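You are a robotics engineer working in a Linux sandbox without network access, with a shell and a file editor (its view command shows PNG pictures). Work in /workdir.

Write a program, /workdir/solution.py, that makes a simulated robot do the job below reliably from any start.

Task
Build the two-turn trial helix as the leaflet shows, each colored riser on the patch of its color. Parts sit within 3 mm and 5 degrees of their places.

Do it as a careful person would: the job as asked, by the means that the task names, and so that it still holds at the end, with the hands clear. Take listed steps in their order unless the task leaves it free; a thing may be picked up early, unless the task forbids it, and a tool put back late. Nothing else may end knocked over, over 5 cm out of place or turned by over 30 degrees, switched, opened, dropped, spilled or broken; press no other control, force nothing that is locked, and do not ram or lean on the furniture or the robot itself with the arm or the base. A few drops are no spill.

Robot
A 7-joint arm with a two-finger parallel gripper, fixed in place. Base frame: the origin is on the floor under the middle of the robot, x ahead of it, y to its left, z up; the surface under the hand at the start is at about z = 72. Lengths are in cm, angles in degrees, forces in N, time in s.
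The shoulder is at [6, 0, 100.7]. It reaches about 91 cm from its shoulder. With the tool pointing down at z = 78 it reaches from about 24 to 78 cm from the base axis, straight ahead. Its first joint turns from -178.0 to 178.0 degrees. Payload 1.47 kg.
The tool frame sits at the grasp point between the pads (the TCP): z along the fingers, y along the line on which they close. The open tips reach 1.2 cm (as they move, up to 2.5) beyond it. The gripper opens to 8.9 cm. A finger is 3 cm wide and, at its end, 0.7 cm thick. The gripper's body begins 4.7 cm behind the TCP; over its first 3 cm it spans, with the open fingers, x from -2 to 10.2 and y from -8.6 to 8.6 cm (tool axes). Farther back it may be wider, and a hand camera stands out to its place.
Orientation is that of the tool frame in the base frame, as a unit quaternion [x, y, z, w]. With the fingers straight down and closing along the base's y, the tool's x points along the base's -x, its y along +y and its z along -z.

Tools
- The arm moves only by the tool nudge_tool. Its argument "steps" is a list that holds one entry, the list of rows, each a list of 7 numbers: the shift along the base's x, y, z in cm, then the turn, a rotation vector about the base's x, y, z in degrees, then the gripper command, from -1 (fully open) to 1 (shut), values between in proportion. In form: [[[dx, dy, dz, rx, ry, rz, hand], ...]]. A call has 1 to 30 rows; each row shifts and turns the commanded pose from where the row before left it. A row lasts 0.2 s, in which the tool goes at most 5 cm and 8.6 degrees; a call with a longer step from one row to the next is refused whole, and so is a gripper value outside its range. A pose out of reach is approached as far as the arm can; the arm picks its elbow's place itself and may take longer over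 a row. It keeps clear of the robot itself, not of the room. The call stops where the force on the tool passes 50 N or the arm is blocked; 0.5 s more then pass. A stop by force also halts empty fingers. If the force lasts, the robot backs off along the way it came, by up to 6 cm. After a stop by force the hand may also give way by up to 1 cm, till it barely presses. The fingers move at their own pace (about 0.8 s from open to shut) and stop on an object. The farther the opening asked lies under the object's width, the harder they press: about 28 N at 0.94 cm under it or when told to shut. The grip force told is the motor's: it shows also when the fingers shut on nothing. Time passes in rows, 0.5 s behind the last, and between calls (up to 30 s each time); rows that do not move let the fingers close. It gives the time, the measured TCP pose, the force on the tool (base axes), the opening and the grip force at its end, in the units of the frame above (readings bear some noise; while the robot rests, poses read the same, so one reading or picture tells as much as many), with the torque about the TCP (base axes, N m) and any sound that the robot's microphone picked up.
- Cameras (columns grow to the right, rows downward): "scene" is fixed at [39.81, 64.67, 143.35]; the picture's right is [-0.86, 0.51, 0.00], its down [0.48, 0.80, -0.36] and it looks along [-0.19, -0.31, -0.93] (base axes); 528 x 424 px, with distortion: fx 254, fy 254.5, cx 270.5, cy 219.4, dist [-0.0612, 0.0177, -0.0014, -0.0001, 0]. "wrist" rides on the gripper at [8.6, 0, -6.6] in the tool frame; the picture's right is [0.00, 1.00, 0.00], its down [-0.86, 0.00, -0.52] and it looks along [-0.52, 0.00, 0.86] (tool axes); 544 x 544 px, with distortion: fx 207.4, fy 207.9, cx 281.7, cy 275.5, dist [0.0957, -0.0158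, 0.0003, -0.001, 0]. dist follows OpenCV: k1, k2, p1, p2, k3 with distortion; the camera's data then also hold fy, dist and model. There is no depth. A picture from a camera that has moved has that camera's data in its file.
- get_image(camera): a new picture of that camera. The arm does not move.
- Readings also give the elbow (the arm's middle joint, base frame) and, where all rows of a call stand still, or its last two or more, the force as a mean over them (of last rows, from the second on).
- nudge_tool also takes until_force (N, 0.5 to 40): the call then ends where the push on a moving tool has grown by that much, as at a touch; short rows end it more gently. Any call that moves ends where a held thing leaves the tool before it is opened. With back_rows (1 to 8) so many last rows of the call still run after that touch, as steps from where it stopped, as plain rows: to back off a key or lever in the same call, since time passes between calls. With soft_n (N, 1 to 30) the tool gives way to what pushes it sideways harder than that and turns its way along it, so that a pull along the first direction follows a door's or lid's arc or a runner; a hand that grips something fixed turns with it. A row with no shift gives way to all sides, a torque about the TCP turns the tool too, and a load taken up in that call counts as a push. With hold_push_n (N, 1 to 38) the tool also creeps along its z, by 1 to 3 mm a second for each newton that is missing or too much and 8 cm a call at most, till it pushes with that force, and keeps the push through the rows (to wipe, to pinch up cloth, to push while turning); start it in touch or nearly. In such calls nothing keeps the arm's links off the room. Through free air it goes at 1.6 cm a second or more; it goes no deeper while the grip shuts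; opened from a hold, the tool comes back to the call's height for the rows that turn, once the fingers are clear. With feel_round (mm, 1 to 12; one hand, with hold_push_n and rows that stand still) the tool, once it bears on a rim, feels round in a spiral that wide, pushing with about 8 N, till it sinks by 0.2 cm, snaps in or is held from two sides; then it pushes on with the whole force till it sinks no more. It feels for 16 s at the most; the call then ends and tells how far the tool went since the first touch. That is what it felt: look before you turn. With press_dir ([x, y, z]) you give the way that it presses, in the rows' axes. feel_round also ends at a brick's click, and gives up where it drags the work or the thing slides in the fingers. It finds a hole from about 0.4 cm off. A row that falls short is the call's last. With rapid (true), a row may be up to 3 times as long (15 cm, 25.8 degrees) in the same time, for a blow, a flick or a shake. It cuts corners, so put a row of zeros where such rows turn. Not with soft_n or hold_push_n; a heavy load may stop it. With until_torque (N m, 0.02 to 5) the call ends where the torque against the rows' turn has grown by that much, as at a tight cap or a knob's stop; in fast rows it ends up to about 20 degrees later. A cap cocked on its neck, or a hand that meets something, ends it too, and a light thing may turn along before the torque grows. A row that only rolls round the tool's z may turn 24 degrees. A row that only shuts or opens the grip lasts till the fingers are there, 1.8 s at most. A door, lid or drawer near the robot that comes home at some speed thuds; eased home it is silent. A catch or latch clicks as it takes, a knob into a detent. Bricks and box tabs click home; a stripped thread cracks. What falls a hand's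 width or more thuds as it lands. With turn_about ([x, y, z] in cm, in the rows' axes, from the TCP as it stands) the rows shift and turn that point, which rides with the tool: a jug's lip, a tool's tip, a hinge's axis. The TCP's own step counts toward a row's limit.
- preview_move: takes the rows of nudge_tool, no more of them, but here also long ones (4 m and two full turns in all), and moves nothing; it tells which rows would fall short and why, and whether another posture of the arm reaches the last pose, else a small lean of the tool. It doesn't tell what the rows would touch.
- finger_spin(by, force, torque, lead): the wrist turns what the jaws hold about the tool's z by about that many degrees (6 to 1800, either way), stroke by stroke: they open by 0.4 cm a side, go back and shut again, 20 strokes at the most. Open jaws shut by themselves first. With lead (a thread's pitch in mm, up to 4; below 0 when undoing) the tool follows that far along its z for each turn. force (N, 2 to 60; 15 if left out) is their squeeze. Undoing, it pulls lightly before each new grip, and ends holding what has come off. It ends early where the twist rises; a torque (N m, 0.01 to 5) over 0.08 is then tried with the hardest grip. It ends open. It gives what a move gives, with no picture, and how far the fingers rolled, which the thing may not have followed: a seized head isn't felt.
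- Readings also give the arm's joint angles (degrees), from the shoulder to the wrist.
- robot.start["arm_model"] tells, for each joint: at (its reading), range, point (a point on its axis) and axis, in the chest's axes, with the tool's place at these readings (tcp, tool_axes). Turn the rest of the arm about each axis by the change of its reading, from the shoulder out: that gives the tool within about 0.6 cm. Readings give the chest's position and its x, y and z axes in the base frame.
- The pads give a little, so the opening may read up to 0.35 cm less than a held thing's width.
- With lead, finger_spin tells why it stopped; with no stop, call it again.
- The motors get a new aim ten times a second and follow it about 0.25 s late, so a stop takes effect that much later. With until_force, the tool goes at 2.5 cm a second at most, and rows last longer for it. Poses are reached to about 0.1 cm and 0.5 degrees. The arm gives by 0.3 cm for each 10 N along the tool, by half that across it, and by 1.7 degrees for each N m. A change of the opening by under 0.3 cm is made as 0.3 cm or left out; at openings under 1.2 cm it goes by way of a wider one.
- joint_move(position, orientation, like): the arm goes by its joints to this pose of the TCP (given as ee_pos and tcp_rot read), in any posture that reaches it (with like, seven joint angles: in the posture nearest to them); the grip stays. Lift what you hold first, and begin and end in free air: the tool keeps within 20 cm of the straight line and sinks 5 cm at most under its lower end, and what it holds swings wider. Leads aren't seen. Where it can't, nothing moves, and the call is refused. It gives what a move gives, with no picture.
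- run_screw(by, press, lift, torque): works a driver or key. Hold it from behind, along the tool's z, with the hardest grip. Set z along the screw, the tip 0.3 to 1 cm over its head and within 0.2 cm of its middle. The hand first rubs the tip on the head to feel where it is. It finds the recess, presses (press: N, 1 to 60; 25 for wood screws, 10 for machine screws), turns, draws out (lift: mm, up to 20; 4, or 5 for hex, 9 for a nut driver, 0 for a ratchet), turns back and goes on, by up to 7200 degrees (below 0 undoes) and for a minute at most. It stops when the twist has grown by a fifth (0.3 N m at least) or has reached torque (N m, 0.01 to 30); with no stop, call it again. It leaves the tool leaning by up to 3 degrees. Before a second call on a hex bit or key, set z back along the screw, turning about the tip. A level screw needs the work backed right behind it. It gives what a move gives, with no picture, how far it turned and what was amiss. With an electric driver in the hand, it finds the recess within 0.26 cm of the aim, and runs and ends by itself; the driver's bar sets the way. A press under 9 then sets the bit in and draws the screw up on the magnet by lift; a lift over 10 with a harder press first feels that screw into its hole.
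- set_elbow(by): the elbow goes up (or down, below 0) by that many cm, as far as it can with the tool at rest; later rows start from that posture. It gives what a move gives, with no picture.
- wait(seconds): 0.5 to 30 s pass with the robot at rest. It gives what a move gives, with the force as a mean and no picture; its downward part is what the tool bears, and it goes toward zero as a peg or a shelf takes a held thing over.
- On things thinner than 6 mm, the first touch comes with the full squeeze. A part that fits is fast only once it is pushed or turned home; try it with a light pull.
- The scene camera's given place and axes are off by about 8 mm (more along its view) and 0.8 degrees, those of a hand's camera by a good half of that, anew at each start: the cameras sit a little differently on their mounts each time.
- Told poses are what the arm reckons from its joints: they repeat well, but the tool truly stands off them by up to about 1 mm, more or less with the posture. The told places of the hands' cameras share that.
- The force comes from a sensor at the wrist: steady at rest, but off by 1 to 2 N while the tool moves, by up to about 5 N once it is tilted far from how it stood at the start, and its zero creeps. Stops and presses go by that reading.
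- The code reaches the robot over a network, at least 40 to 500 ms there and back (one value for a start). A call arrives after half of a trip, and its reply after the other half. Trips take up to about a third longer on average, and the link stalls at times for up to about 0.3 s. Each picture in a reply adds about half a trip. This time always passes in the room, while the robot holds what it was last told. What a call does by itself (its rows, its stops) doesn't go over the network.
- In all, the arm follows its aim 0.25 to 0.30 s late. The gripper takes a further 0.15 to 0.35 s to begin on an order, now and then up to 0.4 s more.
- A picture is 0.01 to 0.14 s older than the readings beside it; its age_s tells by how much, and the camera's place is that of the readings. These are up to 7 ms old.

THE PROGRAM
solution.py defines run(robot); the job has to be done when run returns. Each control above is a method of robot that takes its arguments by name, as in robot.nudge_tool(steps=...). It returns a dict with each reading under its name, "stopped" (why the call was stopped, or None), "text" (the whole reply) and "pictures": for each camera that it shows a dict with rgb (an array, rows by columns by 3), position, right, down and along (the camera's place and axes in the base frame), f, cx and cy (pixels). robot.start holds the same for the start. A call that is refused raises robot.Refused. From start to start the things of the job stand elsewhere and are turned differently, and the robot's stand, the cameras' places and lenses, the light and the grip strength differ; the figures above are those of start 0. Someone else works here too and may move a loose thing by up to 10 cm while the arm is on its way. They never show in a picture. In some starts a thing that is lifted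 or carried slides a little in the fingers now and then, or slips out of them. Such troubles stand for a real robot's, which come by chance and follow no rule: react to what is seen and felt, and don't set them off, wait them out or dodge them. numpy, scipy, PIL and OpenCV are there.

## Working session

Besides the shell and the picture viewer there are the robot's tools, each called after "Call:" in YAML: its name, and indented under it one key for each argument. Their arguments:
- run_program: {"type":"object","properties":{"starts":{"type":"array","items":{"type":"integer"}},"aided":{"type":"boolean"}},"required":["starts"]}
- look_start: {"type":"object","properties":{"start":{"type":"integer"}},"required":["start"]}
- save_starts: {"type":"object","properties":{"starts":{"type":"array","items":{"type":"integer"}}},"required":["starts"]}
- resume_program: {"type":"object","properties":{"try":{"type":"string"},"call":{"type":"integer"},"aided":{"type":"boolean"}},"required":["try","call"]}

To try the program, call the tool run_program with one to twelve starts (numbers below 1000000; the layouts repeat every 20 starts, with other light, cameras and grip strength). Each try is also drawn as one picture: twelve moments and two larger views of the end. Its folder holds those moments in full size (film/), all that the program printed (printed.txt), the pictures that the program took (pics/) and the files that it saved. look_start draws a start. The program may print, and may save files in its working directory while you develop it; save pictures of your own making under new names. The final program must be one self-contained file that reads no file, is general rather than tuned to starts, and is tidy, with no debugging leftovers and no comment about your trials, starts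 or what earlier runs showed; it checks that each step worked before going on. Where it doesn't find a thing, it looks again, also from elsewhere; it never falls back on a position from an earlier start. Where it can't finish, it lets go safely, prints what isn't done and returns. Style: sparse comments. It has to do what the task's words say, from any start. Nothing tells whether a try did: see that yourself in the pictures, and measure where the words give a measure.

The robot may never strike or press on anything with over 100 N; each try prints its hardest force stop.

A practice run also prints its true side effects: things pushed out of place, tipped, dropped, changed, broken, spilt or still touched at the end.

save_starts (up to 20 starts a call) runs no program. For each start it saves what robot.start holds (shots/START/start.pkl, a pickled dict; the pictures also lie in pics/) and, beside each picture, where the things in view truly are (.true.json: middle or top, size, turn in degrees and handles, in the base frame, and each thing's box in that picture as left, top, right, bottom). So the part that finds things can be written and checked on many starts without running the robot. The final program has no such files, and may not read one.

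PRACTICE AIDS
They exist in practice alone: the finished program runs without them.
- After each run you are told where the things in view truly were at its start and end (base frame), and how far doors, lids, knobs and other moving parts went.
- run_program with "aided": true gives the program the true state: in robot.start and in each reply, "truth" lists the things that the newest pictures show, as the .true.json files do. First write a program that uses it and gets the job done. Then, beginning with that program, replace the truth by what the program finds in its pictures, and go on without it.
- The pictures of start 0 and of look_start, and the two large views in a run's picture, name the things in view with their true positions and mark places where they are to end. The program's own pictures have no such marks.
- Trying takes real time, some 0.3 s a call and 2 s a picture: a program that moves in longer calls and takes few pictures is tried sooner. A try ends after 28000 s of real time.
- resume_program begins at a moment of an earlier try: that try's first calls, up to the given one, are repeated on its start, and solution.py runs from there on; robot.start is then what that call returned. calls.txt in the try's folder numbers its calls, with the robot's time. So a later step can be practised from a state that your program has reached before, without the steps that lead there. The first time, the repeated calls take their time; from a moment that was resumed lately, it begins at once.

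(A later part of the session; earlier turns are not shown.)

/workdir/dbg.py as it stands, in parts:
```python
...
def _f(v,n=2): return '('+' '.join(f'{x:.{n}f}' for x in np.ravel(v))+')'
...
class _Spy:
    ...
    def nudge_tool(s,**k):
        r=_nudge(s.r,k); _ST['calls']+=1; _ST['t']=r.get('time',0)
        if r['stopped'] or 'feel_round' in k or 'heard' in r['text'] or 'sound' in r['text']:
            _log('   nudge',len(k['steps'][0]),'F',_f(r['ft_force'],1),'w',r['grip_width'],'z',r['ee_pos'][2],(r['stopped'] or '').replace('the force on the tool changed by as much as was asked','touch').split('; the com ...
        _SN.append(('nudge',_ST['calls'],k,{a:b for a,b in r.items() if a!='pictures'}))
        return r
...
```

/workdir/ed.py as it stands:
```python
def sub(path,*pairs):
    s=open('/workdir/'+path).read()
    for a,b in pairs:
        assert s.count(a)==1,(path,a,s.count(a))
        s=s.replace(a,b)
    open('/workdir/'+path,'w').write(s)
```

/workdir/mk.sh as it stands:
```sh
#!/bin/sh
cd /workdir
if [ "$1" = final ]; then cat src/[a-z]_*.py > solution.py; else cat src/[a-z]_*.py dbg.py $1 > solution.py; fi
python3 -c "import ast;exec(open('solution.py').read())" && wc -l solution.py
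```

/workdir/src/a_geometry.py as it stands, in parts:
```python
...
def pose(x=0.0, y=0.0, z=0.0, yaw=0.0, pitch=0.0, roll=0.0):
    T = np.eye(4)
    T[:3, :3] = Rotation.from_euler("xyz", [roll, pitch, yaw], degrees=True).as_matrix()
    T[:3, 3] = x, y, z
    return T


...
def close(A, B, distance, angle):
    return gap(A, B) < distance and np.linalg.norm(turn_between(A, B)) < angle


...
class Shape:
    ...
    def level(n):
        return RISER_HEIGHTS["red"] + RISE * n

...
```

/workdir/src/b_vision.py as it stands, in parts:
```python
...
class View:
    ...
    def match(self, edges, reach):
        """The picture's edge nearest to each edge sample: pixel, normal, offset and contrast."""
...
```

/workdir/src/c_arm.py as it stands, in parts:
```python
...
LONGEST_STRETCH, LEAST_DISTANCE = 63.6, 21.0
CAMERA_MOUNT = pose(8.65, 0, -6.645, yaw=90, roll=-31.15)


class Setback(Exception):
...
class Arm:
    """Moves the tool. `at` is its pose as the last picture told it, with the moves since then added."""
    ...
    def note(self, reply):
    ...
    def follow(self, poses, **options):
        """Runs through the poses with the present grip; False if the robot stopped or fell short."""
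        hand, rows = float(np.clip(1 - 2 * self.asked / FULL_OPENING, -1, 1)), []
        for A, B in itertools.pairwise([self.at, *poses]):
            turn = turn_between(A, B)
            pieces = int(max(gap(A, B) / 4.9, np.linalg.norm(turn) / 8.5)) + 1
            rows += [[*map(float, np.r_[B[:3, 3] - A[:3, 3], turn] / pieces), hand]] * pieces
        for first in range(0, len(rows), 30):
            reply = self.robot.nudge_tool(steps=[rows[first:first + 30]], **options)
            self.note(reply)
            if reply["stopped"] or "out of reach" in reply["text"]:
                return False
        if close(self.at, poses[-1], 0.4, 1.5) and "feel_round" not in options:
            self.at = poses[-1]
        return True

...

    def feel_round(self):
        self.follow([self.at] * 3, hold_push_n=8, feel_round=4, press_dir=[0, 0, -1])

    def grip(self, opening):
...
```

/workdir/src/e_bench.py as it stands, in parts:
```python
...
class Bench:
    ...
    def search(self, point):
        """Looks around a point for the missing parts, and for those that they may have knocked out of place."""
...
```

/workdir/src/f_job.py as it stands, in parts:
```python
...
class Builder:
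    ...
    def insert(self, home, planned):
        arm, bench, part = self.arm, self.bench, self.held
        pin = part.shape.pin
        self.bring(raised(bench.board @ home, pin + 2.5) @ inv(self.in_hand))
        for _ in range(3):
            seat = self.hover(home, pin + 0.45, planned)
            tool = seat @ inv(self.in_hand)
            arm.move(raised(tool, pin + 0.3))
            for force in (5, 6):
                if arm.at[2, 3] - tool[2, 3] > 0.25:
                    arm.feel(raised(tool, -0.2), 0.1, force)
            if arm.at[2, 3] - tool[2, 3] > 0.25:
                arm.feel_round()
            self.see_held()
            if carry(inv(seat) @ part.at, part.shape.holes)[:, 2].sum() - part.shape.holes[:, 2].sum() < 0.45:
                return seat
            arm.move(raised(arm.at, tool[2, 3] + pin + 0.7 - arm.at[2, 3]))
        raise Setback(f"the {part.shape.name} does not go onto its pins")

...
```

```bash
cd /workdir && cat > t_ins.py <<'E'
import re,sys,glob,collections,numpy as np
C=collections.Counter(); rows=[]
for d in sorted(glob.glob(f'runs/{sys.argv[1]}_*')):
    seq=[];step=None;last=None;ins=False
    for l in open(d+'/dbg.txt'):
        if '=== step' in l: step=l.split('step ')[1].strip(); seq=[]; last=None
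        m=re.search(r'part vs seat \((\S+) (\S+) (\S+)\)',l)
        if m: last=m.groups(); c0=int(l[1:4])
        m=re.match(r'\[ *(\d+) +(\d+)s\] +nudge (\d+) F \((.*)\) w \S+ z (\S+) (.*)',l)
        if m and last: seq.append((int(m[1]),int(m[2]),int(m[3]),float(m[5]),m[6][:40]))
        if 'inserted' in l:
            kind=len(seq); C[step.split(' ',1)[1][-5:],kind]+=1
            if kind>2: print(d[9:],step,'call',seq[0][0],last,[(round(s[3]-seq[-1][3],2)) for s in seq],seq[-1][1]-seq[-2][1],'s',l.split('inserted')[1].strip()[:20])
print(sorted(C.items()))
E
python3 t_ins.py 019
```

```text
start43 0 red riser call 71 ('0.00', '-0.10', '1.25') [0.77, 0.76, 0.0] 17 s (0.25 -0.84 -0.03)(1
start44 0 red riser call 86 ('0.03', '-0.01', '1.20') [0.69, 0.67, 0.0] 3 s (-0.02 -0.01 -0.04)(
start44 2 green riser call 138 ('0.06', '-0.08', '1.14') [0.71, 0.72, 0.0] 3 s (0.14 0.04 -0.11)(0.
start44 3 blue riser call 165 ('0.06', '-0.01', '1.24') [0.65, 0.65, 0.0] 18 s (-0.75 0.36 -0.03)(-
start44 7 feeder terminal call 275 ('0.02', '-0.05', '1.86') [1.33, 1.3, 0.0] 3 s (0.05 -0.22 0.08)(-1
start47 2 green riser call 115 ('0.00', '0.01', '1.33') [0.78, 0.77, 0.0] 4 s (0.22 0.03 -0.04)(-0
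start47 3 blue riser call 142 ('0.04', '-0.01', '1.29') [0.82, 0.66, 0.0] 14 s (-0.03 0.86 -0.10)(-
start47 7 feeder terminal call 329 ('-0.07', '0.08', '1.83') [1.42, 1.42, 0.0] 6 s (0.10 0.31 -0.27)(0.
start47 9 roadbed arc call 388 ('-0.02', '0.02', '1.91') [1.42, 0.75, 0.0] 3 s (0.05 0.05 -0.02)(-0
start47 18 track bumper call 636 ('-0.01', '0.05', '1.83') [1.29, 1.32, 0.0] 5 s (0.12 0.01 -0.05)(0.
start49 7 feeder terminal call 256 ('0.06', '0.01', '1.83') [1.39, 1.39, 0.0] 5 s (0.11 0.22 -0.13)(-0
start50 9 roadbed arc call 308 ('-0.00', '-0.05', '1.88') [0.79, 0.78, 0.0] 3 s (-0.06 0.02 -0.01)(-
start50 18 track bumper call 554 ('0.08', '0.00', '1.87') [1.3, 1.29, 0.0] 18 s (0.04 -0.13 -0.07)(-
start52 0 red riser call 71 ('0.00', '-0.06', '1.23') [0.71, 0.66, 0.0] 12 s (-0.46 -0.82 0.01)(0
start52 7 feeder terminal call 286 ('-0.02', '0.03', '1.85') [1.4, 1.4, 0.0] 6 s (0.02 0.20 -0.14)(0.
start53 2 green riser call 119 ('-0.07', '0.03', '1.25') [0.7, 0.71, 0.0] 3 s (0.15 0.02 -0.06)(0.
start56 0 red riser call 76 ('-0.06', '0.07', '1.20') [0.7, 0.7, 0.0] 4 s (-0.10 0.05 -0.11)(-
start56 7 feeder terminal call 257 ('0.04', '0.03', '1.91') [1.39, 1.39, 0.0] 6 s (0.03 0.22 -0.18)(0.
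start56 8 arch riser call 287 ('0.04', '0.02', '1.21') [0.71, 0.66, 0.0] 17 s (0.25 -0.54 -0.11)(0
start56 18 track bumper call 576 ('0.04', '0.02', '1.86') [1.27, 1.27, 0.0] 4 s (-0.07 -0.03 0.01)(-
start59 1 yellow riser call 92 ('-0.01', '-0.01', '1.30') [0.75, 0.71, 0.0] 18 s (-0.42 -0.08 -0.01)(
start59 7 feeder terminal call 266 ('-0.06', '-0.01', '1.81') [1.32, 1.31, 0.0] 4 s (0.09 0.18 0.10)(1.8
start59 8 arch riser call 299 ('-0.05', '-0.02', '1.24') [0.67, 0.63, 0.0] 16 s (0.16 -0.91 -0.02)(1
start60 0 red riser call 75 ('0.05', '0.01', '1.24') [0.88, 0.88, 0.0] 17 s (0.02 -0.97 -0.05)(0
start60 1 yellow riser call 101 ('0.06', '0.01', '1.24') [0.69, 0.68, 0.0] 2 s (-0.01 0.00 0.01)(-0
start60 2 green riser call 130 ('-0.04', '-0.01', '1.25') [0.84, 0.72, 0.0] 12 s (0.87 -0.38 -0.06)(0
start62 2 green riser call 120 ('0.08', '-0.01', '1.23') [0.81, 0.81, 0.0] 6 s (0.14 -0.01 -0.01)(0
start62 7 feeder terminal call 250 ('0.11', '0.02', '1.87') [1.42, 1.42, 0.0] 6 s (0.14 0.25 -0.21)(-0
start71 2 green riser call 123 ('-0.07', '0.02', '1.25') [0.81, 0.75, 0.0] 3 s (0.14 0.04 -0.06)(-0
[(('d arc', 0), 82), (('d arc', 1), 10), (('d arc', 2), 2), (('d arc', 3), 2), (('minal', 0), 1), (('minal', 1), 4), (('minal', 3), 7), (('riser', 0), 47), (('riser', 1), 43), (('riser', 2), 1), (('riser', 3), 17), (('umper', 0), 5), (('umper', 1), 4), (('umper', 3), 3)]
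```

```bash
cd /workdir && python3 - <<'E'
from ed import sub
sub('src/c_arm.py',
("""        if close(self.at, poses[-1], 0.4, 1.5) and "feel_round" not in options:
""","""        if close(self.at, poses[-1], 0.4, 1.5) and "hold_push_n" not in options:
"""),
("""    def feel_round(self):
        self.follow([self.at] * 3, hold_push_n=8, feel_round=4, press_dir=[0, 0, -1])
""","""    def feel_round(self, level):
        \"\"\"Presses lightly and slides round in a small spiral until the tool has sunk to the level.\"\"\"
        def press(shifts):
            self.follow([pose(*shift) @ self.at for shift in shifts], hold_push_n=5, press_dir=[0, 0, -1])

        for first in range(0, len(SPIRAL) - 1, 3):
            before = self.at[2, 3]
            if before < level:
                return
            press(SPIRAL[first + 1:first + 4] - SPIRAL[first])
            if level < self.at[2, 3] < before - 0.15:
                press(np.zeros((5, 2)))
"""),
("""CAMERA_MOUNT = pose(8.65, 0, -6.645, yaw=90, roll=-31.15)
""","""CAMERA_MOUNT = pose(8.65, 0, -6.645, yaw=90, roll=-31.15)
SPIRAL = np.array([(0.06 + 0.007 * n) * (n > 0) * pose(yaw=30 * n)[:2, 0] for n in range(46)])
"""))
sub('src/f_job.py',("""            if arm.at[2, 3] - tool[2, 3] > 0.25:
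                arm.feel_round()
""","""            arm.feel_round(tool[2, 3] + 0.25)
"""))
sub('dbg.py',("'feel_round' in k","'hold_push_n' in k"))
E
cat > rub.py <<'E'
def run(robot):
    arm=Arm.__new__(Arm); arm.asked=2.7; arm.gripped=None; arm.room=None; arm.bias=np.eye(4); arm.mount_error=np.eye(4); arm.mount=CAMERA_MOUNT
    arm.note(robot.start); print(_f(arm.at[:3,3]))
    class R:
        Refused=robot.Refused
        def nudge_tool(s,**k):
            r=robot.nudge_tool(**k); print(len(k['steps'][0]),r['time'],r['ee_pos'],r['ft_force'],r['stopped']); return r
    arm.robot=R(); arm.feel_round(arm.at[2,3]-0.55)
E
./mk.sh rub.py
```

```text
1937 solution.py
```

Call:
resume_program:
  try: "019_start60"
  call: 76

```text
start 60: the program ran to its end; ended at 124 s after 2 calls; force stops 0; side effects: helix riser0 is still touched; picture: runs/020_start60/film.png
truly, at the start (base frame, cm): helix baseboard middle [42.8, 31.0, 72.8], turned -45.0 degrees; red riser middle [34.7, 39.1, 74.3], turned 45.0 degrees; yellow riser middle [34.7, 22.9, 74.8], turned -45.0 degrees; green riser middle [51.4, 39.4, 75.4], turned -45.0 degrees; blue riser middle [50.9, 22.8, 75.9], turned 45.0 degrees; arch riser middle [6.0, 48.1, 75.5], turned 50.0 degrees; arch riser middle [12.5, 42.6, 75.5], turned 50.0 degrees; arch riser middle [48.7, 5.0, 75.5], turned 39.0 degrees; arch riser middle [55.9, 0.7, 75.5], turned 45.0 degrees; arch riser middle [60.8, -9.6, 75.2], turned -166.0 degrees; roadbed arc middle [17.9, 48.9, 74.2], turned -40.0 degrees; roadbed arc middle [61.7, 6.6, 74.2], turned -45.0 degrees; roadbed arc middle [21.8, 53.5, 74.2], turned -40.0 degrees; roadbed arc middle [66.0, 10.9, 74.2], turned -45.0 degrees; roadbed arc middle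 [25.8, 58.2, 74.2], turned -40.0 degrees; roadbed arc middle [70.3, 15.2, 74.2], turned -45.0 degrees
truly, at the end (base frame, cm): helix baseboard middle [42.8, 31.0, 72.8], turned -45.0 degrees; red riser middle [30.9, 31.1, 74.3], turned 0.0 degrees; yellow riser middle [34.7, 22.9, 74.8], turned -45.0 degrees; green riser middle [51.4, 39.4, 75.4], turned -45.0 degrees; blue riser middle [50.9, 22.8, 75.9], turned 45.0 degrees; arch riser middle [6.0, 48.1, 75.5], turned 50.0 degrees; arch riser middle [12.5, 42.6, 75.5], turned 50.0 degrees; arch riser middle [48.7, 5.0, 75.5], turned 39.0 degrees; arch riser middle [55.9, 0.7, 75.5], turned 45.0 degrees; arch riser middle [60.8, -9.6, 75.2], turned -166.0 degrees; roadbed arc middle [17.9, 48.9, 74.2], turned -40.0 degrees; roadbed arc middle [61.7, 6.6, 74.2], turned -45.0 degrees; roadbed arc middle [21.8, 53.5, 74.2], turned -40.0 degrees; roadbed arc middle [66.0, 10.9, 74.2], turned -45.0 degrees; roadbed arc middle [25.8, 58.2, 74.2], turned -40.0 degrees; roadbed arc middle [70.3, 15.2, 74.2], turned -45.0 degrees
(30.86 31.09 76.52)
3 122.1 [30.85, 31.08, 76.18] [0.5, -2.2, -0.4] None
5 123.8 [30.86, 31.07, 75.85] [-1.2, -5.4, 7.1] None
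```

```bash
cd /workdir; ./mk.sh
```

```text
1929 solution.py
```

Call:
run_program:
  starts: [61,65,46,48,54,55,57,58,80,64,67,79]

```text
start 61: the program ran to its end; ended at 884 s after 589 calls; force stops 0; side effects: none; picture: runs/021_start61/film.png
truly, at the start (base frame, cm): helix baseboard middle [38.6, 33.8, 72.8], turned -42.0 degrees; red riser middle [30.0, 41.5, 74.3], turned 48.0 degrees; yellow riser middle [30.9, 25.2, 74.8], turned -42.0 degrees; green riser middle [46.6, 42.7, 75.4], turned -42.0 degrees; blue riser middle [47.2, 26.1, 75.9], turned 48.0 degrees; arch riser middle [3.7, 48.7, 75.2], turned -133.0 degrees; arch riser middle [9.9, 46.7, 75.5], turned 45.0 degrees; arch riser middle [45.5, 10.4, 75.5], turned 42.0 degrees; arch riser middle [51.2, 4.1, 75.5], turned 42.0 degrees; arch riser middle [56.9, -2.3, 75.5], turned 42.0 degrees; roadbed arc middle [15.8, 52.5, 74.2], turned -45.0 degrees; roadbed arc middle [57.3, 9.6, 74.2], turned -48.0 degrees; roadbed arc middle [20.1, 56.8, 74.2], turned -45.0 degrees; roadbed arc middle [61.9, 13.7, 74.2], turned -48.0 degrees; roadbed arc middle [24.4, 61.2, 74.2], turned -45.0 degrees; roadbed arc middle [66.4, 17.8, 74.2], turned -48.0 degrees
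truly, at the end (base frame, cm): helix baseboard middle [38.6, 33.8, 72.8], turned -42.0 degrees; yellow riser middle [39.3, 21.9, 74.8], turned 93.0 degrees; green riser middle [50.6, 34.5, 75.4], turned 3.0 degrees; blue riser middle [38.0, 45.8, 75.9], turned 93.0 degrees; arch riser middle [26.7, 33.3, 81.6], turned -177.0 degrees; arch riser middle [38.0, 45.9, 80.5], turned 93.0 degrees; arch riser middle [26.7, 33.2, 77.2], turned 3.0 degrees; arch riser middle [39.3, 21.9, 78.3], turned 93.0 degrees; arch riser middle [50.7, 34.5, 79.4], turned 3.0 degrees; roadbed arc middle [30.8, 41.0, 83.0], turned 48.0 degrees; roadbed arc middle [30.8, 40.9, 78.6], turned 48.0 degrees; roadbed arc middle [45.7, 41.7, 81.9], turned -42.0 degrees; roadbed arc middle [46.5, 26.8, 80.8], turned -132.0 degrees; roadbed arc middle [45.7, 41.7, 77.5], turned -42.0 degrees; roadbed arc middle [31.7, 26.1, 79.7], turned 138.0 degrees; roadbed arc middle [46.5, 26.8, 76.4], turned -132.0 degrees
The helix is built.

start 65: the program ran to its end; ended at 938 s after 649 calls; force stops 0; side effects: none; picture: runs/021_start65/film.png
truly, at the start (base frame, cm): helix baseboard middle [38.9, 33.5, 72.8], turned -43.0 degrees; red riser middle [30.4, 41.3, 74.3], turned 47.0 degrees; yellow riser middle [31.1, 25.1, 74.8], turned -43.0 degrees; green riser middle [47.0, 42.4, 75.4], turned -43.0 degrees; blue riser middle [47.3, 25.8, 75.9], turned 47.0 degrees; arch riser middle [9.9, 68.3, 74.9], turned -137.0 degrees; arch riser middle [5.6, 52.9, 75.5], turned -45.0 degrees; arch riser middle [44.6, 8.9, 75.5], turned -59.0 degrees; arch riser middle [52.0, 1.0, 75.5], turned 7.0 degrees; arch riser middle [57.9, -5.8, 75.2], turned 54.0 degrees; roadbed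 arc middle [15.7, 52.5, 74.2], turned -45.0 degrees; roadbed arc middle [58.2, 10.1, 74.2], turned -45.0 degrees; roadbed arc middle [20.1, 56.9, 74.2], turned -45.0 degrees; roadbed arc middle [62.5, 14.4, 74.2], turned -45.0 degrees; roadbed arc middle [24.4, 61.2, 74.2], turned -45.0 degrees; roadbed arc middle [66.8, 18.8, 74.2], turned -45.0 degrees
truly, at the end (base frame, cm): helix baseboard middle [38.9, 33.5, 72.8], turned -43.0 degrees; red riser middle [26.9, 33.0, 74.3], turned 3.0 degrees; yellow riser middle [39.4, 21.6, 74.8], turned 92.0 degrees; green riser middle [50.9, 34.0, 75.4], turned 2.0 degrees; blue riser middle [38.4, 45.6, 75.9], turned 92.0 degrees; arch riser middle [50.9, 34.1, 79.4], turned -178.0 degrees; arch riser middle [39.4, 21.5, 78.3], turned -87.0 degrees; arch riser middle [38.4, 45.6, 80.5], turned 92.0 degrees; arch riser middle [27.0, 33.0, 77.2], turned 3.0 degrees; arch riser middle [27.0, 33.0, 81.6], turned 2.0 degrees; roadbed arc middle [31.2, 40.7, 78.6], turned 48.0 degrees; roadbed arc middle [31.8, 25.8, 79.7], turned 137.0 degrees; roadbed arc middle [46.0, 41.3, 77.5], turned -43.0 degrees; roadbed arc middle [46.6, 26.4, 80.8], turned -133.0 degrees; roadbed arc middle [46.6, 26.4, 76.4], turned -133.0 degrees; roadbed arc middle [31.2, 40.7, 83.0], turned 48.0 degrees
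Trying again: the part has slipped out of the fingers.
The helix is built.

start 46: the program ran to its end; ended at 1009 s after 628 calls; force stops 0; side effects: none; picture: runs/021_start46/film.png
truly, at the start (base frame, cm): helix baseboard middle [50.3, 23.3, 72.8], turned -44.0 degrees; red riser middle [42.1, 31.4, 74.3], turned 46.0 degrees; yellow riser middle [42.3, 15.1, 74.8], turned -44.0 degrees; green riser middle [58.7, 31.9, 75.4], turned -44.0 degrees; blue riser middle [58.5, 15.3, 75.9], turned 46.0 degrees; arch riser middle [12.9, 42.2, 75.5], turned 48.0 degrees; arch riser middle [20.5, 36.1, 75.5], turned 45.0 degrees; arch riser middle [56.6, -2.3, 75.5], turned 142.0 degrees; arch riser middle [62.3, -7.2, 75.5], turned 44.0 degrees; arch riser middle [68.2, -13.3, 75.5], turned 44.0 degrees; roadbed arc middle [26.4, 41.9, 74.2], turned -45.0 degrees; roadbed arc middle [68.3, -1.5, 74.2], turned -46.0 degrees; roadbed arc middle [30.7, 46.3, 74.2], turned -45.0 degrees; roadbed arc middle [72.6, 2.8, 74.2], turned -46.0 degrees; roadbed arc middle [35.0, 50.6, 74.2], turned -45.0 degrees; roadbed arc middle [77.0, 7.0, 74.2], turned -46.0 degrees
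truly, at the end (base frame, cm): helix baseboard middle [50.3, 23.3, 72.8], turned -44.0 degrees; red riser middle [38.3, 23.2, 74.3], turned 1.0 degrees; yellow riser middle [50.5, 11.3, 74.8], turned 91.0 degrees; green riser middle [62.4, 23.5, 75.4], turned 0.0 degrees; blue riser middle [50.2, 35.3, 75.9], turned 90.0 degrees; arch riser middle [62.4, 23.5, 79.4], turned 0.0 degrees; arch riser middle [38.4, 23.2, 77.2], turned 0.0 degrees; arch riser middle [50.5, 11.3, 78.3], turned -89.0 degrees; arch riser middle [50.2, 35.4, 80.5], turned 91.0 degrees; arch riser middle [38.4, 23.3, 81.6], turned 0.0 degrees; roadbed arc middle [57.9, 16.0, 76.4], turned -134.0 degrees; roadbed arc middle [43.1, 15.9, 79.7], turned 136.0 degrees; roadbed arc middle [42.9, 30.7, 78.6], turned 46.0 degrees; roadbed arc middle [57.9, 16.0, 80.8], turned -134.0 degrees; roadbed arc middle [57.7, 30.9, 77.5], turned -44.0 degrees; roadbed arc middle [57.7, 30.9, 81.9], turned -44.0 degrees
Trying again: the arch riser is no longer in its place.
The helix is built.

start 48: the program ran to its end; ended at 1001 s after 578 calls; force stops 0; side effects: none; picture: runs/021_start48/film.png
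truly, at the start (base frame, cm): helix baseboard middle [51.0, 29.6, 72.8], turned -134.0 degrees; red riser middle [59.0, 37.9, 74.3], turned -44.0 degrees; yellow riser middle [42.7, 37.5, 74.8], turned -134.0 degrees; green riser middle [59.7, 21.3, 75.4], turned -134.0 degrees; blue riser middle [43.1, 21.2, 75.9], turned -44.0 degrees; arch riser middle [10.5, 44.4, 75.5], turned 46.0 degrees; arch riser middle [16.6, 38.5, 75.5], turned 46.0 degrees; arch riser middle [51.6, 1.2, 75.5], turned -48.0 degrees; arch riser middle [59.4, -2.8, 75.5], turned 45.0 degrees; arch riser middle [65.4, -8.8, 75.5], turned 45.0 degrees; roadbed arc middle [22.4, 44.4, 74.2], turned -44.0 degrees; roadbed arc middle [65.3, 3.1, 74.2], turned -45.0 degrees; roadbed arc middle [26.7, 48.8, 74.2], turned -44.0 degrees; roadbed arc middle [69.6, 7.4, 74.2], turned -45.0 degrees; roadbed arc middle [30.9, 53.1, 74.2], turned -44.0 degrees; roadbed arc middle [73.9, 11.7, 74.2], turned -45.0 degrees
truly, at the end (base frame, cm): helix baseboard middle [51.0, 29.6, 72.8], turned -134.0 degrees; red riser middle [50.8, 41.6, 74.3], turned 92.0 degrees; yellow riser middle [39.1, 29.3, 74.8], turned -178.0 degrees; green riser middle [51.4, 17.6, 75.4], turned -89.0 degrees; blue riser middle [63.1, 29.9, 75.9], turned 2.0 degrees; arch riser middle [39.1, 29.4, 78.3], turned 2.0 degrees; arch riser middle [50.8, 41.7, 77.2], turned 91.0 degrees; arch riser middle [51.3, 17.6, 79.4], turned 91.0 degrees; arch riser middle [50.8, 41.7, 81.6], turned 91.0 degrees; arch riser middle [63.1, 29.9, 80.5], turned 2.0 degrees; roadbed arc middle [58.3, 37.3, 83.0], turned -44.0 degrees; roadbed arc middle [43.9, 22.0, 76.4], turned 136.0 degrees; roadbed arc middle [58.6, 22.4, 81.9],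 turned -134.0 degrees; roadbed arc middle [58.3, 37.2, 78.6], turned -44.0 degrees; roadbed arc middle [43.8, 22.1, 80.8], turned 136.0 degrees; roadbed arc middle [58.7, 22.3, 77.5], turned -134.0 degrees
The helix is built.

start 54: the program ran to its end; ended at 892 s after 597 calls; force stops 0; side effects: none; picture: runs/021_start54/film.png
truly, at the start (base frame, cm): helix baseboard middle [53.7, 32.3, 72.8], turned 44.0 degrees; red riser middle [45.3, 24.4, 74.3], turned 134.0 degrees; yellow riser middle [61.6, 24.0, 74.8], turned 44.0 degrees; green riser middle [45.4, 41.0, 75.4], turned 44.0 degrees; blue riser middle [62.0, 40.3, 75.9], turned 134.0 degrees; arch riser middle [7.1, 47.0, 75.5], turned 61.0 degrees; arch riser middle [17.0, 39.6, 75.5], turned 45.0 degrees; arch riser middle [53.4, 3.2, 75.5], turned 45.0 degrees; arch riser middle [56.8, -4.4, 75.2], turned 44.0 degrees; arch riser middle [64.7, -11.2, 75.5], turned -81.0 degrees; roadbed arc middle [22.8, 45.5, 74.2], turned -45.0 degrees; roadbed arc middle [65.3, 3.1, 74.2], turned -45.0 degrees; roadbed arc middle [27.1, 49.8, 74.2], turned -45.0 degrees; roadbed arc middle [69.6, 7.4, 74.2], turned -45.0 degrees; roadbed arc middle [31.4, 54.1, 74.2], turned -45.0 degrees; roadbed arc middle [73.9, 11.7, 74.2], turned -45.0 degrees
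truly, at the end (base frame, cm): helix baseboard middle [53.7, 32.3, 72.8], turned 44.0 degrees; red riser middle [53.5, 20.3, 74.3], turned -91.0 degrees; yellow riser middle [65.7, 32.1, 74.8], turned -1.0 degrees; green riser middle [54.0, 44.3, 75.4], turned 89.0 degrees; blue riser middle [41.7, 32.6, 75.9], turned 179.0 degrees; arch riser middle [53.4, 20.4, 77.2], turned 89.0 degrees; arch riser middle [65.7, 32.1, 78.3], turned -1.0 degrees; arch riser middle [54.0, 44.4, 79.4], turned 89.0 degrees; arch riser middle [53.4, 20.4, 81.6], turned 89.0 degrees; arch riser middle [41.7, 32.7, 80.5], turned -1.0 degrees; roadbed arc middle [46.1, 25.2, 83.0], turned 134.0 degrees; roadbed arc middle [61.3, 39.6, 76.4], turned -46.0 degrees; roadbed arc middle [46.5, 40.0, 81.9], turned 44.0 degrees; roadbed arc middle [46.5, 39.9, 77.5], turned 44.0 degrees; roadbed arc middle [61.3, 39.6, 80.8], turned -46.0 degrees; roadbed arc middle [46.2, 25.1, 78.6], turned 134.0 degrees
The helix is built.

start 55: the program ran to its end; ended at 843 s after 593 calls; force stops 0; side effects: none; picture: runs/021_start55/film.png
truly, at the start (base frame, cm): helix baseboard middle [35.4, 37.3, 72.8], turned -43.0 degrees; red riser middle [26.9, 45.1, 74.3], turned 47.0 degrees; yellow riser middle [27.6, 28.8, 74.8], turned -43.0 degrees; green riser middle [43.5, 46.1, 75.4], turned -43.0 degrees; blue riser middle [43.8, 29.5, 75.9], turned 47.0 degrees; arch riser middle [-4.1, 56.6, 75.4], turned -93.0 degrees; arch riser middle [6.3, 50.2, 75.5], turned 45.0 degrees; arch riser middle [43.5, 11.7, 75.5], turned -115.0 degrees; arch riser middle [48.8, 7.8, 75.5], turned 45.0 degrees; arch riser middle [54.8, 1.8, 75.5], turned 45.0 degrees; roadbed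 arc middle [12.2, 56.1, 74.2], turned -45.0 degrees; roadbed arc middle [54.7, 13.7, 74.2], turned -45.0 degrees; roadbed arc middle [16.5, 60.4, 74.2], turned -45.0 degrees; roadbed arc middle [59.0, 18.0, 74.2], turned -45.0 degrees; roadbed arc middle [20.8, 64.7, 74.2], turned -45.0 degrees; roadbed arc middle [63.3, 22.3, 74.2], turned -45.0 degrees
truly, at the end (base frame, cm): helix baseboard middle [35.4, 37.3, 72.8], turned -43.0 degrees; red riser middle [23.4, 36.8, 74.3], turned 3.0 degrees; yellow riser middle [35.9, 25.4, 74.8], turned -88.0 degrees; green riser middle [47.4, 37.8, 75.4], turned -178.0 degrees; blue riser middle [34.9, 49.3, 75.9], turned 92.0 degrees; arch riser middle [23.5, 36.9, 81.6], turned -177.0 degrees; arch riser middle [36.0, 25.3, 78.3], turned 92.0 degrees; arch riser middle [34.9, 49.4, 80.5], turned -88.0 degrees; arch riser middle [47.4, 37.9, 79.4], turned 2.0 degrees; arch riser middle [23.4, 36.8, 77.2], turned 3.0 degrees; roadbed arc middle [43.2, 30.3, 76.4], turned -132.0 degrees; roadbed arc middle [27.7, 44.5, 83.0], turned 47.0 degrees; roadbed arc middle [27.7, 44.4, 78.6], turned 48.0 degrees; roadbed arc middle [42.5, 45.1, 81.9], turned -42.0 degrees; roadbed arc middle [42.5, 45.1, 77.5], turned -42.0 degrees; roadbed arc middle [43.2, 30.2, 80.8], turned -132.0 degrees
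The helix is built.

start 57: the program ran to its end; ended at 897 s after 604 calls; force stops 0; side effects: none; picture: runs/021_start57/film.png
truly, at the start (base frame, cm): helix baseboard middle [46.6, 33.5, 72.8], turned -52.0 degrees; red riser middle [39.5, 42.5, 74.3], turned 38.0 degrees; yellow riser middle [37.6, 26.4, 74.8], turned -52.0 degrees; green riser middle [56.0, 40.9, 75.4], turned -52.0 degrees; blue riser middle [53.7, 24.5, 75.9], turned 38.0 degrees; arch riser middle [8.6, 53.6, 75.5], turned 49.0 degrees; arch riser middle [15.1, 48.0, 75.5], turned 49.0 degrees; arch riser middle [52.4, 6.6, 75.5], turned 108.0 degrees; arch riser middle [59.9, 2.6, 75.5], turned 43.0 degrees; arch riser middle [65.6, -3.6, 75.5], turned 43.0 degrees; roadbed arc middle [20.5, 54.3, 74.2], turned -41.0 degrees; roadbed arc middle [65.9, 8.2, 74.2], turned -47.0 degrees; roadbed arc middle [24.4, 59.0, 74.2], turned -41.0 degrees; roadbed arc middle [70.4, 12.4, 74.2], turned -47.0 degrees; roadbed arc middle [28.4, 63.6, 74.2], turned -41.0 degrees; roadbed arc middle [74.9, 16.6, 74.2], turned -47.0 degrees
truly, at the end (base frame, cm): helix baseboard middle [46.6, 33.5, 72.8], turned -52.0 degrees; yellow riser middle [45.3, 21.6, 74.8], turned -97.0 degrees; green riser middle [58.5, 32.1, 75.4], turned 174.0 degrees; blue riser middle [48.0, 45.5, 75.9], turned 83.0 degrees; arch riser middle [58.6, 32.1, 79.4], turned -6.0 degrees; arch riser middle [34.7, 34.9, 77.2], turned -7.0 degrees; arch riser middle [34.8, 34.9, 81.6], turned 174.0 degrees; arch riser middle [45.3, 21.6, 78.3], turned 83.0 degrees; arch riser middle [48.0, 45.5, 80.5], turned 83.0 degrees; roadbed arc middle [38.5, 27.0, 75.3], turned 128.0 degrees;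 roadbed arc middle [53.2, 25.3, 80.8], turned -142.0 degrees; roadbed arc middle [54.9, 40.0, 77.5], turned -52.0 degrees; roadbed arc middle [38.5, 27.0, 79.7], turned 128.0 degrees; roadbed arc middle [53.2, 25.3, 76.4], turned -142.0 degrees; roadbed arc middle [54.9, 40.0, 81.9], turned -52.0 degrees; roadbed arc middle [40.1, 41.8, 78.6], turned 38.0 degrees
The helix is built.

start 58: the program ran to its end; ended at 837 s after 589 calls; force stops 0; side effects: none; picture: runs/021_start58/film.png
truly, at the start (base frame, cm): helix baseboard middle [46.9, 26.3, 72.8], turned -43.0 degrees; red riser middle [38.5, 34.1, 74.3], turned 47.0 degrees; yellow riser middle [39.0, 17.9, 74.8], turned -43.0 degrees; green riser middle [55.0, 35.1, 75.4], turned -43.0 degrees; blue riser middle [55.3, 18.5, 75.9], turned 47.0 degrees; arch riser middle [6.1, 45.2, 75.2], turned 20.0 degrees; arch riser middle [15.2, 41.1, 75.5], turned 45.0 degrees; arch riser middle [53.4, 3.2, 75.5], turned 45.0 degrees; arch riser middle [58.1, -5.6, 75.5], turned 165.0 degrees; arch riser middle [65.8, -13.6, 75.2], turned 158.0 degrees; roadbed arc middle [21.1, 46.9, 74.2], turned -45.0 degrees; roadbed arc middle [65.3, 3.1, 74.2], turned -45.0 degrees; roadbed arc middle [25.4, 51.2, 74.2], turned -45.0 degrees; roadbed arc middle [69.6, 7.4, 74.2], turned -45.0 degrees; roadbed arc middle [29.7, 55.5, 74.2], turned -45.0 degrees; roadbed arc middle [73.9, 11.7, 74.2], turned -45.0 degrees
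truly, at the end (base frame, cm): helix baseboard middle [46.9, 26.3, 72.8], turned -43.0 degrees; red riser middle [34.9, 25.9, 74.3], turned 2.0 degrees; yellow riser middle [47.4, 14.3, 74.8], turned 92.0 degrees; green riser middle [58.9, 26.8, 75.4], turned 2.0 degrees; blue riser middle [46.5, 38.4, 75.9], turned 92.0 degrees; arch riser middle [35.0, 25.9, 81.6], turned 2.0 degrees; arch riser middle [47.4, 14.4, 78.3], turned 92.0 degrees; arch riser middle [59.0, 26.8, 79.4], turned 2.0 degrees; arch riser middle [35.0, 25.9, 77.2], turned -178.0 degrees; arch riser middle [46.5, 38.3, 80.5], turned -88.0 degrees; roadbed arc middle [54.7, 19.2, 76.4], turned -133.0 degrees; roadbed arc middle [39.9, 18.7, 79.7], turned 137.0 degrees; roadbed arc middle [39.8, 18.7, 75.3], turned 137.0 degrees; roadbed arc middle [54.7, 19.2, 80.8], turned -133.0 degrees; roadbed arc middle [39.3, 33.5, 78.6], turned 47.0 degrees; roadbed arc middle [54.1, 34.1, 81.9], turned -43.0 degrees
The helix is built.

start 80: the program ran to its end; ended at 984 s after 602 calls; force stops 0; side effects: none; picture: runs/021_start80/film.png
truly, at the start (base frame, cm): helix baseboard middle [42.8, 31.0, 72.8], turned -45.0 degrees; red riser middle [34.7, 39.1, 74.3], turned 45.0 degrees; yellow riser middle [34.7, 22.9, 74.8], turned -45.0 degrees; green riser middle [51.4, 39.4, 75.4], turned -45.0 degrees; blue riser middle [50.9, 22.8, 75.9], turned 45.0 degrees; arch riser middle [6.0, 48.1, 75.5], turned 50.0 degrees; arch riser middle [12.5, 42.6, 75.5], turned 50.0 degrees; arch riser middle [48.7, 5.0, 75.5], turned 39.0 degrees; arch riser middle [55.9, 0.7, 75.5], turned 45.0 degrees; arch riser middle [60.8, -9.6, 75.2], turned -166.0 degrees; roadbed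 arc middle [17.9, 48.9, 74.2], turned -40.0 degrees; roadbed arc middle [61.7, 6.6, 74.2], turned -45.0 degrees; roadbed arc middle [21.8, 53.5, 74.2], turned -40.0 degrees; roadbed arc middle [66.0, 10.9, 74.2], turned -45.0 degrees; roadbed arc middle [25.8, 58.2, 74.2], turned -40.0 degrees; roadbed arc middle [70.3, 15.2, 74.2], turned -45.0 degrees
truly, at the end (base frame, cm): helix baseboard middle [42.9, 31.0, 72.8], turned -45.0 degrees; red riser middle [30.9, 31.1, 74.3], turned 0.0 degrees; yellow riser middle [42.8, 19.0, 74.8], turned 90.0 degrees; green riser middle [54.9, 31.0, 75.4], turned 0.0 degrees; blue riser middle [42.9, 43.0, 75.9], turned 90.0 degrees; arch riser middle [43.0, 43.1, 80.5], turned 90.0 degrees; arch riser middle [42.9, 19.1, 78.3], turned 90.0 degrees; arch riser middle [30.9, 31.1, 77.2], turned 0.0 degrees; arch riser middle [54.9, 31.0, 79.4], turned 0.0 degrees; arch riser middle [31.0, 31.2, 81.6], turned 180.0 degrees; roadbed arc middle [50.3, 23.6, 76.4], turned -135.0 degrees; roadbed arc middle [50.4, 23.6, 80.8], turned -135.0 degrees; roadbed arc middle [35.5, 38.5, 78.6], turned 45.0 degrees; roadbed arc middle [35.6, 38.5, 83.0], turned 45.0 degrees; roadbed arc middle [50.4, 38.4, 77.5], turned -45.0 degrees; roadbed arc middle [50.4, 38.4, 81.9], turned -45.0 degrees
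The helix is built.

start 64: the program ran to its end; ended at 871 s after 601 calls; force stops 0; side effects: none; picture: runs/021_start64/film.png
truly, at the start (base frame, cm): helix baseboard middle [49.2, 23.1, 72.8], turned -44.0 degrees; red riser middle [40.8, 31.0, 74.3], turned 46.0 degrees; yellow riser middle [41.2, 14.8, 74.8], turned -44.0 degrees; green riser middle [57.4, 31.8, 75.4], turned -44.0 degrees; blue riser middle [57.5, 15.2, 75.9], turned 46.0 degrees; arch riser middle [13.6, 41.2, 75.5], turned 45.0 degrees; arch riser middle [19.6, 35.1, 75.5], turned 45.0 degrees; arch riser middle [56.9, -0.3, 75.5], turned 45.0 degrees; arch riser middle [61.6, -6.6, 75.5], turned -67.0 degrees; arch riser middle [67.0, -14.9, 75.2], turned -142.0 degrees; roadbed arc middle [25.5, 41.0, 74.2], turned -45.0 degrees; roadbed arc middle [68.8, -0.5, 74.2], turned -45.0 degrees; roadbed arc middle [29.8, 45.2, 74.2], turned -45.0 degrees; roadbed arc middle [73.1, 3.8, 74.2], turned -45.0 degrees; roadbed arc middle [34.2, 49.5, 74.2], turned -45.0 degrees; roadbed arc middle [77.4, 8.2, 74.2], turned -45.0 degrees
truly, at the end (base frame, cm): helix baseboard middle [49.2, 23.1, 72.8], turned -44.0 degrees; red riser middle [37.2, 22.8, 74.3], turned 2.0 degrees; yellow riser middle [49.5, 11.2, 74.8], turned 91.0 degrees; green riser middle [61.2, 23.4, 75.4], turned 1.0 degrees; blue riser middle [48.9, 35.1, 75.9], turned 92.0 degrees; arch riser middle [49.5, 11.2, 78.3], turned 91.0 degrees; arch riser middle [37.3, 22.8, 77.2], turned 2.0 degrees; arch riser middle [49.0, 35.2, 80.5], turned 92.0 degrees; arch riser middle [61.2, 23.4, 79.4], turned 1.0 degrees; arch riser middle [37.2, 22.9, 81.6], turned -178.0 degrees; roadbed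 arc middle [41.7, 30.4, 78.6], turned 47.0 degrees; roadbed arc middle [41.7, 30.4, 83.0], turned 46.0 degrees; roadbed arc middle [56.5, 30.8, 77.5], turned -44.0 degrees; roadbed arc middle [56.5, 30.8, 81.9], turned -44.0 degrees; roadbed arc middle [56.8, 15.9, 76.4], turned -134.0 degrees; roadbed arc middle [42.0, 15.6, 79.7], turned 136.0 degrees
The helix is built.

start 67: the program ran to its end; ended at 1007 s after 596 calls; force stops 0; side effects: none; picture: runs/021_start67/film.png
truly, at the start (base frame, cm): helix baseboard middle [47.8, 33.8, 72.8], turned -47.0 degrees; red riser middle [39.9, 42.2, 74.3], turned 43.0 degrees; yellow riser middle [39.4, 26.0, 74.8], turned -47.0 degrees; green riser middle [56.5, 42.0, 75.4], turned -47.0 degrees; blue riser middle [55.6, 25.5, 75.9], turned 43.0 degrees; arch riser middle [9.9, 64.2, 75.2], turned -17.0 degrees; arch riser middle [5.2, 54.1, 75.2], turned -24.0 degrees; arch riser middle [53.4, 10.3, 75.5], turned 45.0 degrees; arch riser middle [57.1, 2.7, 75.5], turned -61.0 degrees; arch riser middle [66.0, -2.3, 75.5], turned 108.0 degrees; roadbed arc middle [21.4, 53.4, 74.2], turned -45.0 degrees; roadbed arc middle [65.3, 10.1, 74.2], turned -45.0 degrees; roadbed arc middle [25.7, 57.7, 74.2], turned -45.0 degrees; roadbed arc middle [69.6, 14.4, 74.2], turned -45.0 degrees; roadbed arc middle [30.0, 62.0, 74.2], turned -45.0 degrees; roadbed arc middle [73.9, 18.7, 74.2], turned -45.0 degrees
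truly, at the end (base frame, cm): helix baseboard middle [47.8, 33.9, 72.8], turned -47.0 degrees; yellow riser middle [47.5, 21.9, 74.8], turned 88.0 degrees; green riser middle [59.9, 33.5, 75.4], turned -2.0 degrees; blue riser middle [48.2, 45.9, 75.9], turned 88.0 degrees; arch riser middle [35.9, 34.3, 81.6], turned -2.0 degrees; arch riser middle [48.2, 45.9, 80.5], turned -92.0 degrees; arch riser middle [35.9, 34.3, 77.2], turned -2.0 degrees; arch riser middle [59.9, 33.5, 79.4], turned -2.0 degrees; arch riser middle [47.5, 21.9, 78.3], turned -92.0 degrees; roadbed arc middle [55.1, 26.3, 76.4], turned -137.0 degrees; roadbed arc middle [40.7, 41.6, 83.0], turned 43.0 degrees; roadbed arc middle [40.2, 26.7, 75.3], turned 133.0 degrees; roadbed arc middle [55.5, 41.1, 81.9], turned -47.0 degrees; roadbed arc middle [55.5, 41.1, 77.5], turned -47.0 degrees; roadbed arc middle [40.2, 26.7, 79.7], turned 133.0 degrees; roadbed arc middle [40.7, 41.6, 78.6], turned 43.0 degrees
The helix is built.

start 79: the program ran to its end; ended at 1190 s after 648 calls; force stops 0; side effects: none; picture: runs/021_start79/film.png
truly, at the start (base frame, cm): helix baseboard middle [36.7, 36.7, 72.8], turned -46.0 degrees; red riser middle [28.8, 45.1, 74.3], turned 44.0 degrees; yellow riser middle [28.4, 28.8, 74.8], turned -46.0 degrees; green riser middle [45.4, 45.0, 75.4], turned -46.0 degrees; blue riser middle [44.6, 28.4, 75.9], turned 44.0 degrees; arch riser middle [-3.9, 55.0, 75.2], turned 35.0 degrees; arch riser middle [6.3, 50.2, 75.5], turned 45.0 degrees; arch riser middle [41.2, 10.4, 75.2], turned -116.0 degrees; arch riser middle [48.8, 7.8, 75.5], turned 45.0 degrees; arch riser middle [54.8, 1.8, 75.5], turned 45.0 degrees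; roadbed arc middle [12.2, 56.1, 74.2], turned -45.0 degrees; roadbed arc middle [54.7, 13.7, 74.2], turned -45.0 degrees; roadbed arc middle [16.5, 60.4, 74.2], turned -45.0 degrees; roadbed arc middle [59.0, 18.0, 74.2], turned -45.0 degrees; roadbed arc middle [20.8, 64.7, 74.2], turned -45.0 degrees; roadbed arc middle [63.3, 22.3, 74.2], turned -45.0 degrees
truly, at the end (base frame, cm): helix baseboard middle [36.7, 36.8, 72.8], turned -46.0 degrees; yellow riser middle [36.4, 24.8, 74.8], turned -91.0 degrees; green riser middle [48.8, 36.5, 75.4], turned 178.0 degrees; blue riser middle [37.1, 48.8, 75.9], turned 88.0 degrees; arch riser middle [24.8, 37.2, 81.6], turned -1.0 degrees; arch riser middle [48.8, 36.5, 79.4], turned -2.0 degrees; arch riser middle [37.1, 48.8, 80.5], turned -92.0 degrees; arch riser middle [24.8, 37.1, 77.2], turned -1.0 degrees; arch riser middle [36.4, 24.9, 78.3], turned 88.0 degrees; roadbed arc middle [43.9, 29.2, 80.8], turned -137.0 degrees; roadbed arc middle [29.2, 29.6, 79.7], turned 133.0 degrees; roadbed arc middle [29.6, 44.5, 83.0], turned 43.0 degrees; roadbed arc middle [29.5, 44.5, 78.6], turned 43.0 degrees; roadbed arc middle [44.4, 44.1, 81.9], turned -47.0 degrees; roadbed arc middle [44.4, 44.0, 77.5], turned -46.0 degrees; roadbed arc middle [44.0, 29.2, 76.4], turned -137.0 degrees
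The helix is built.
```

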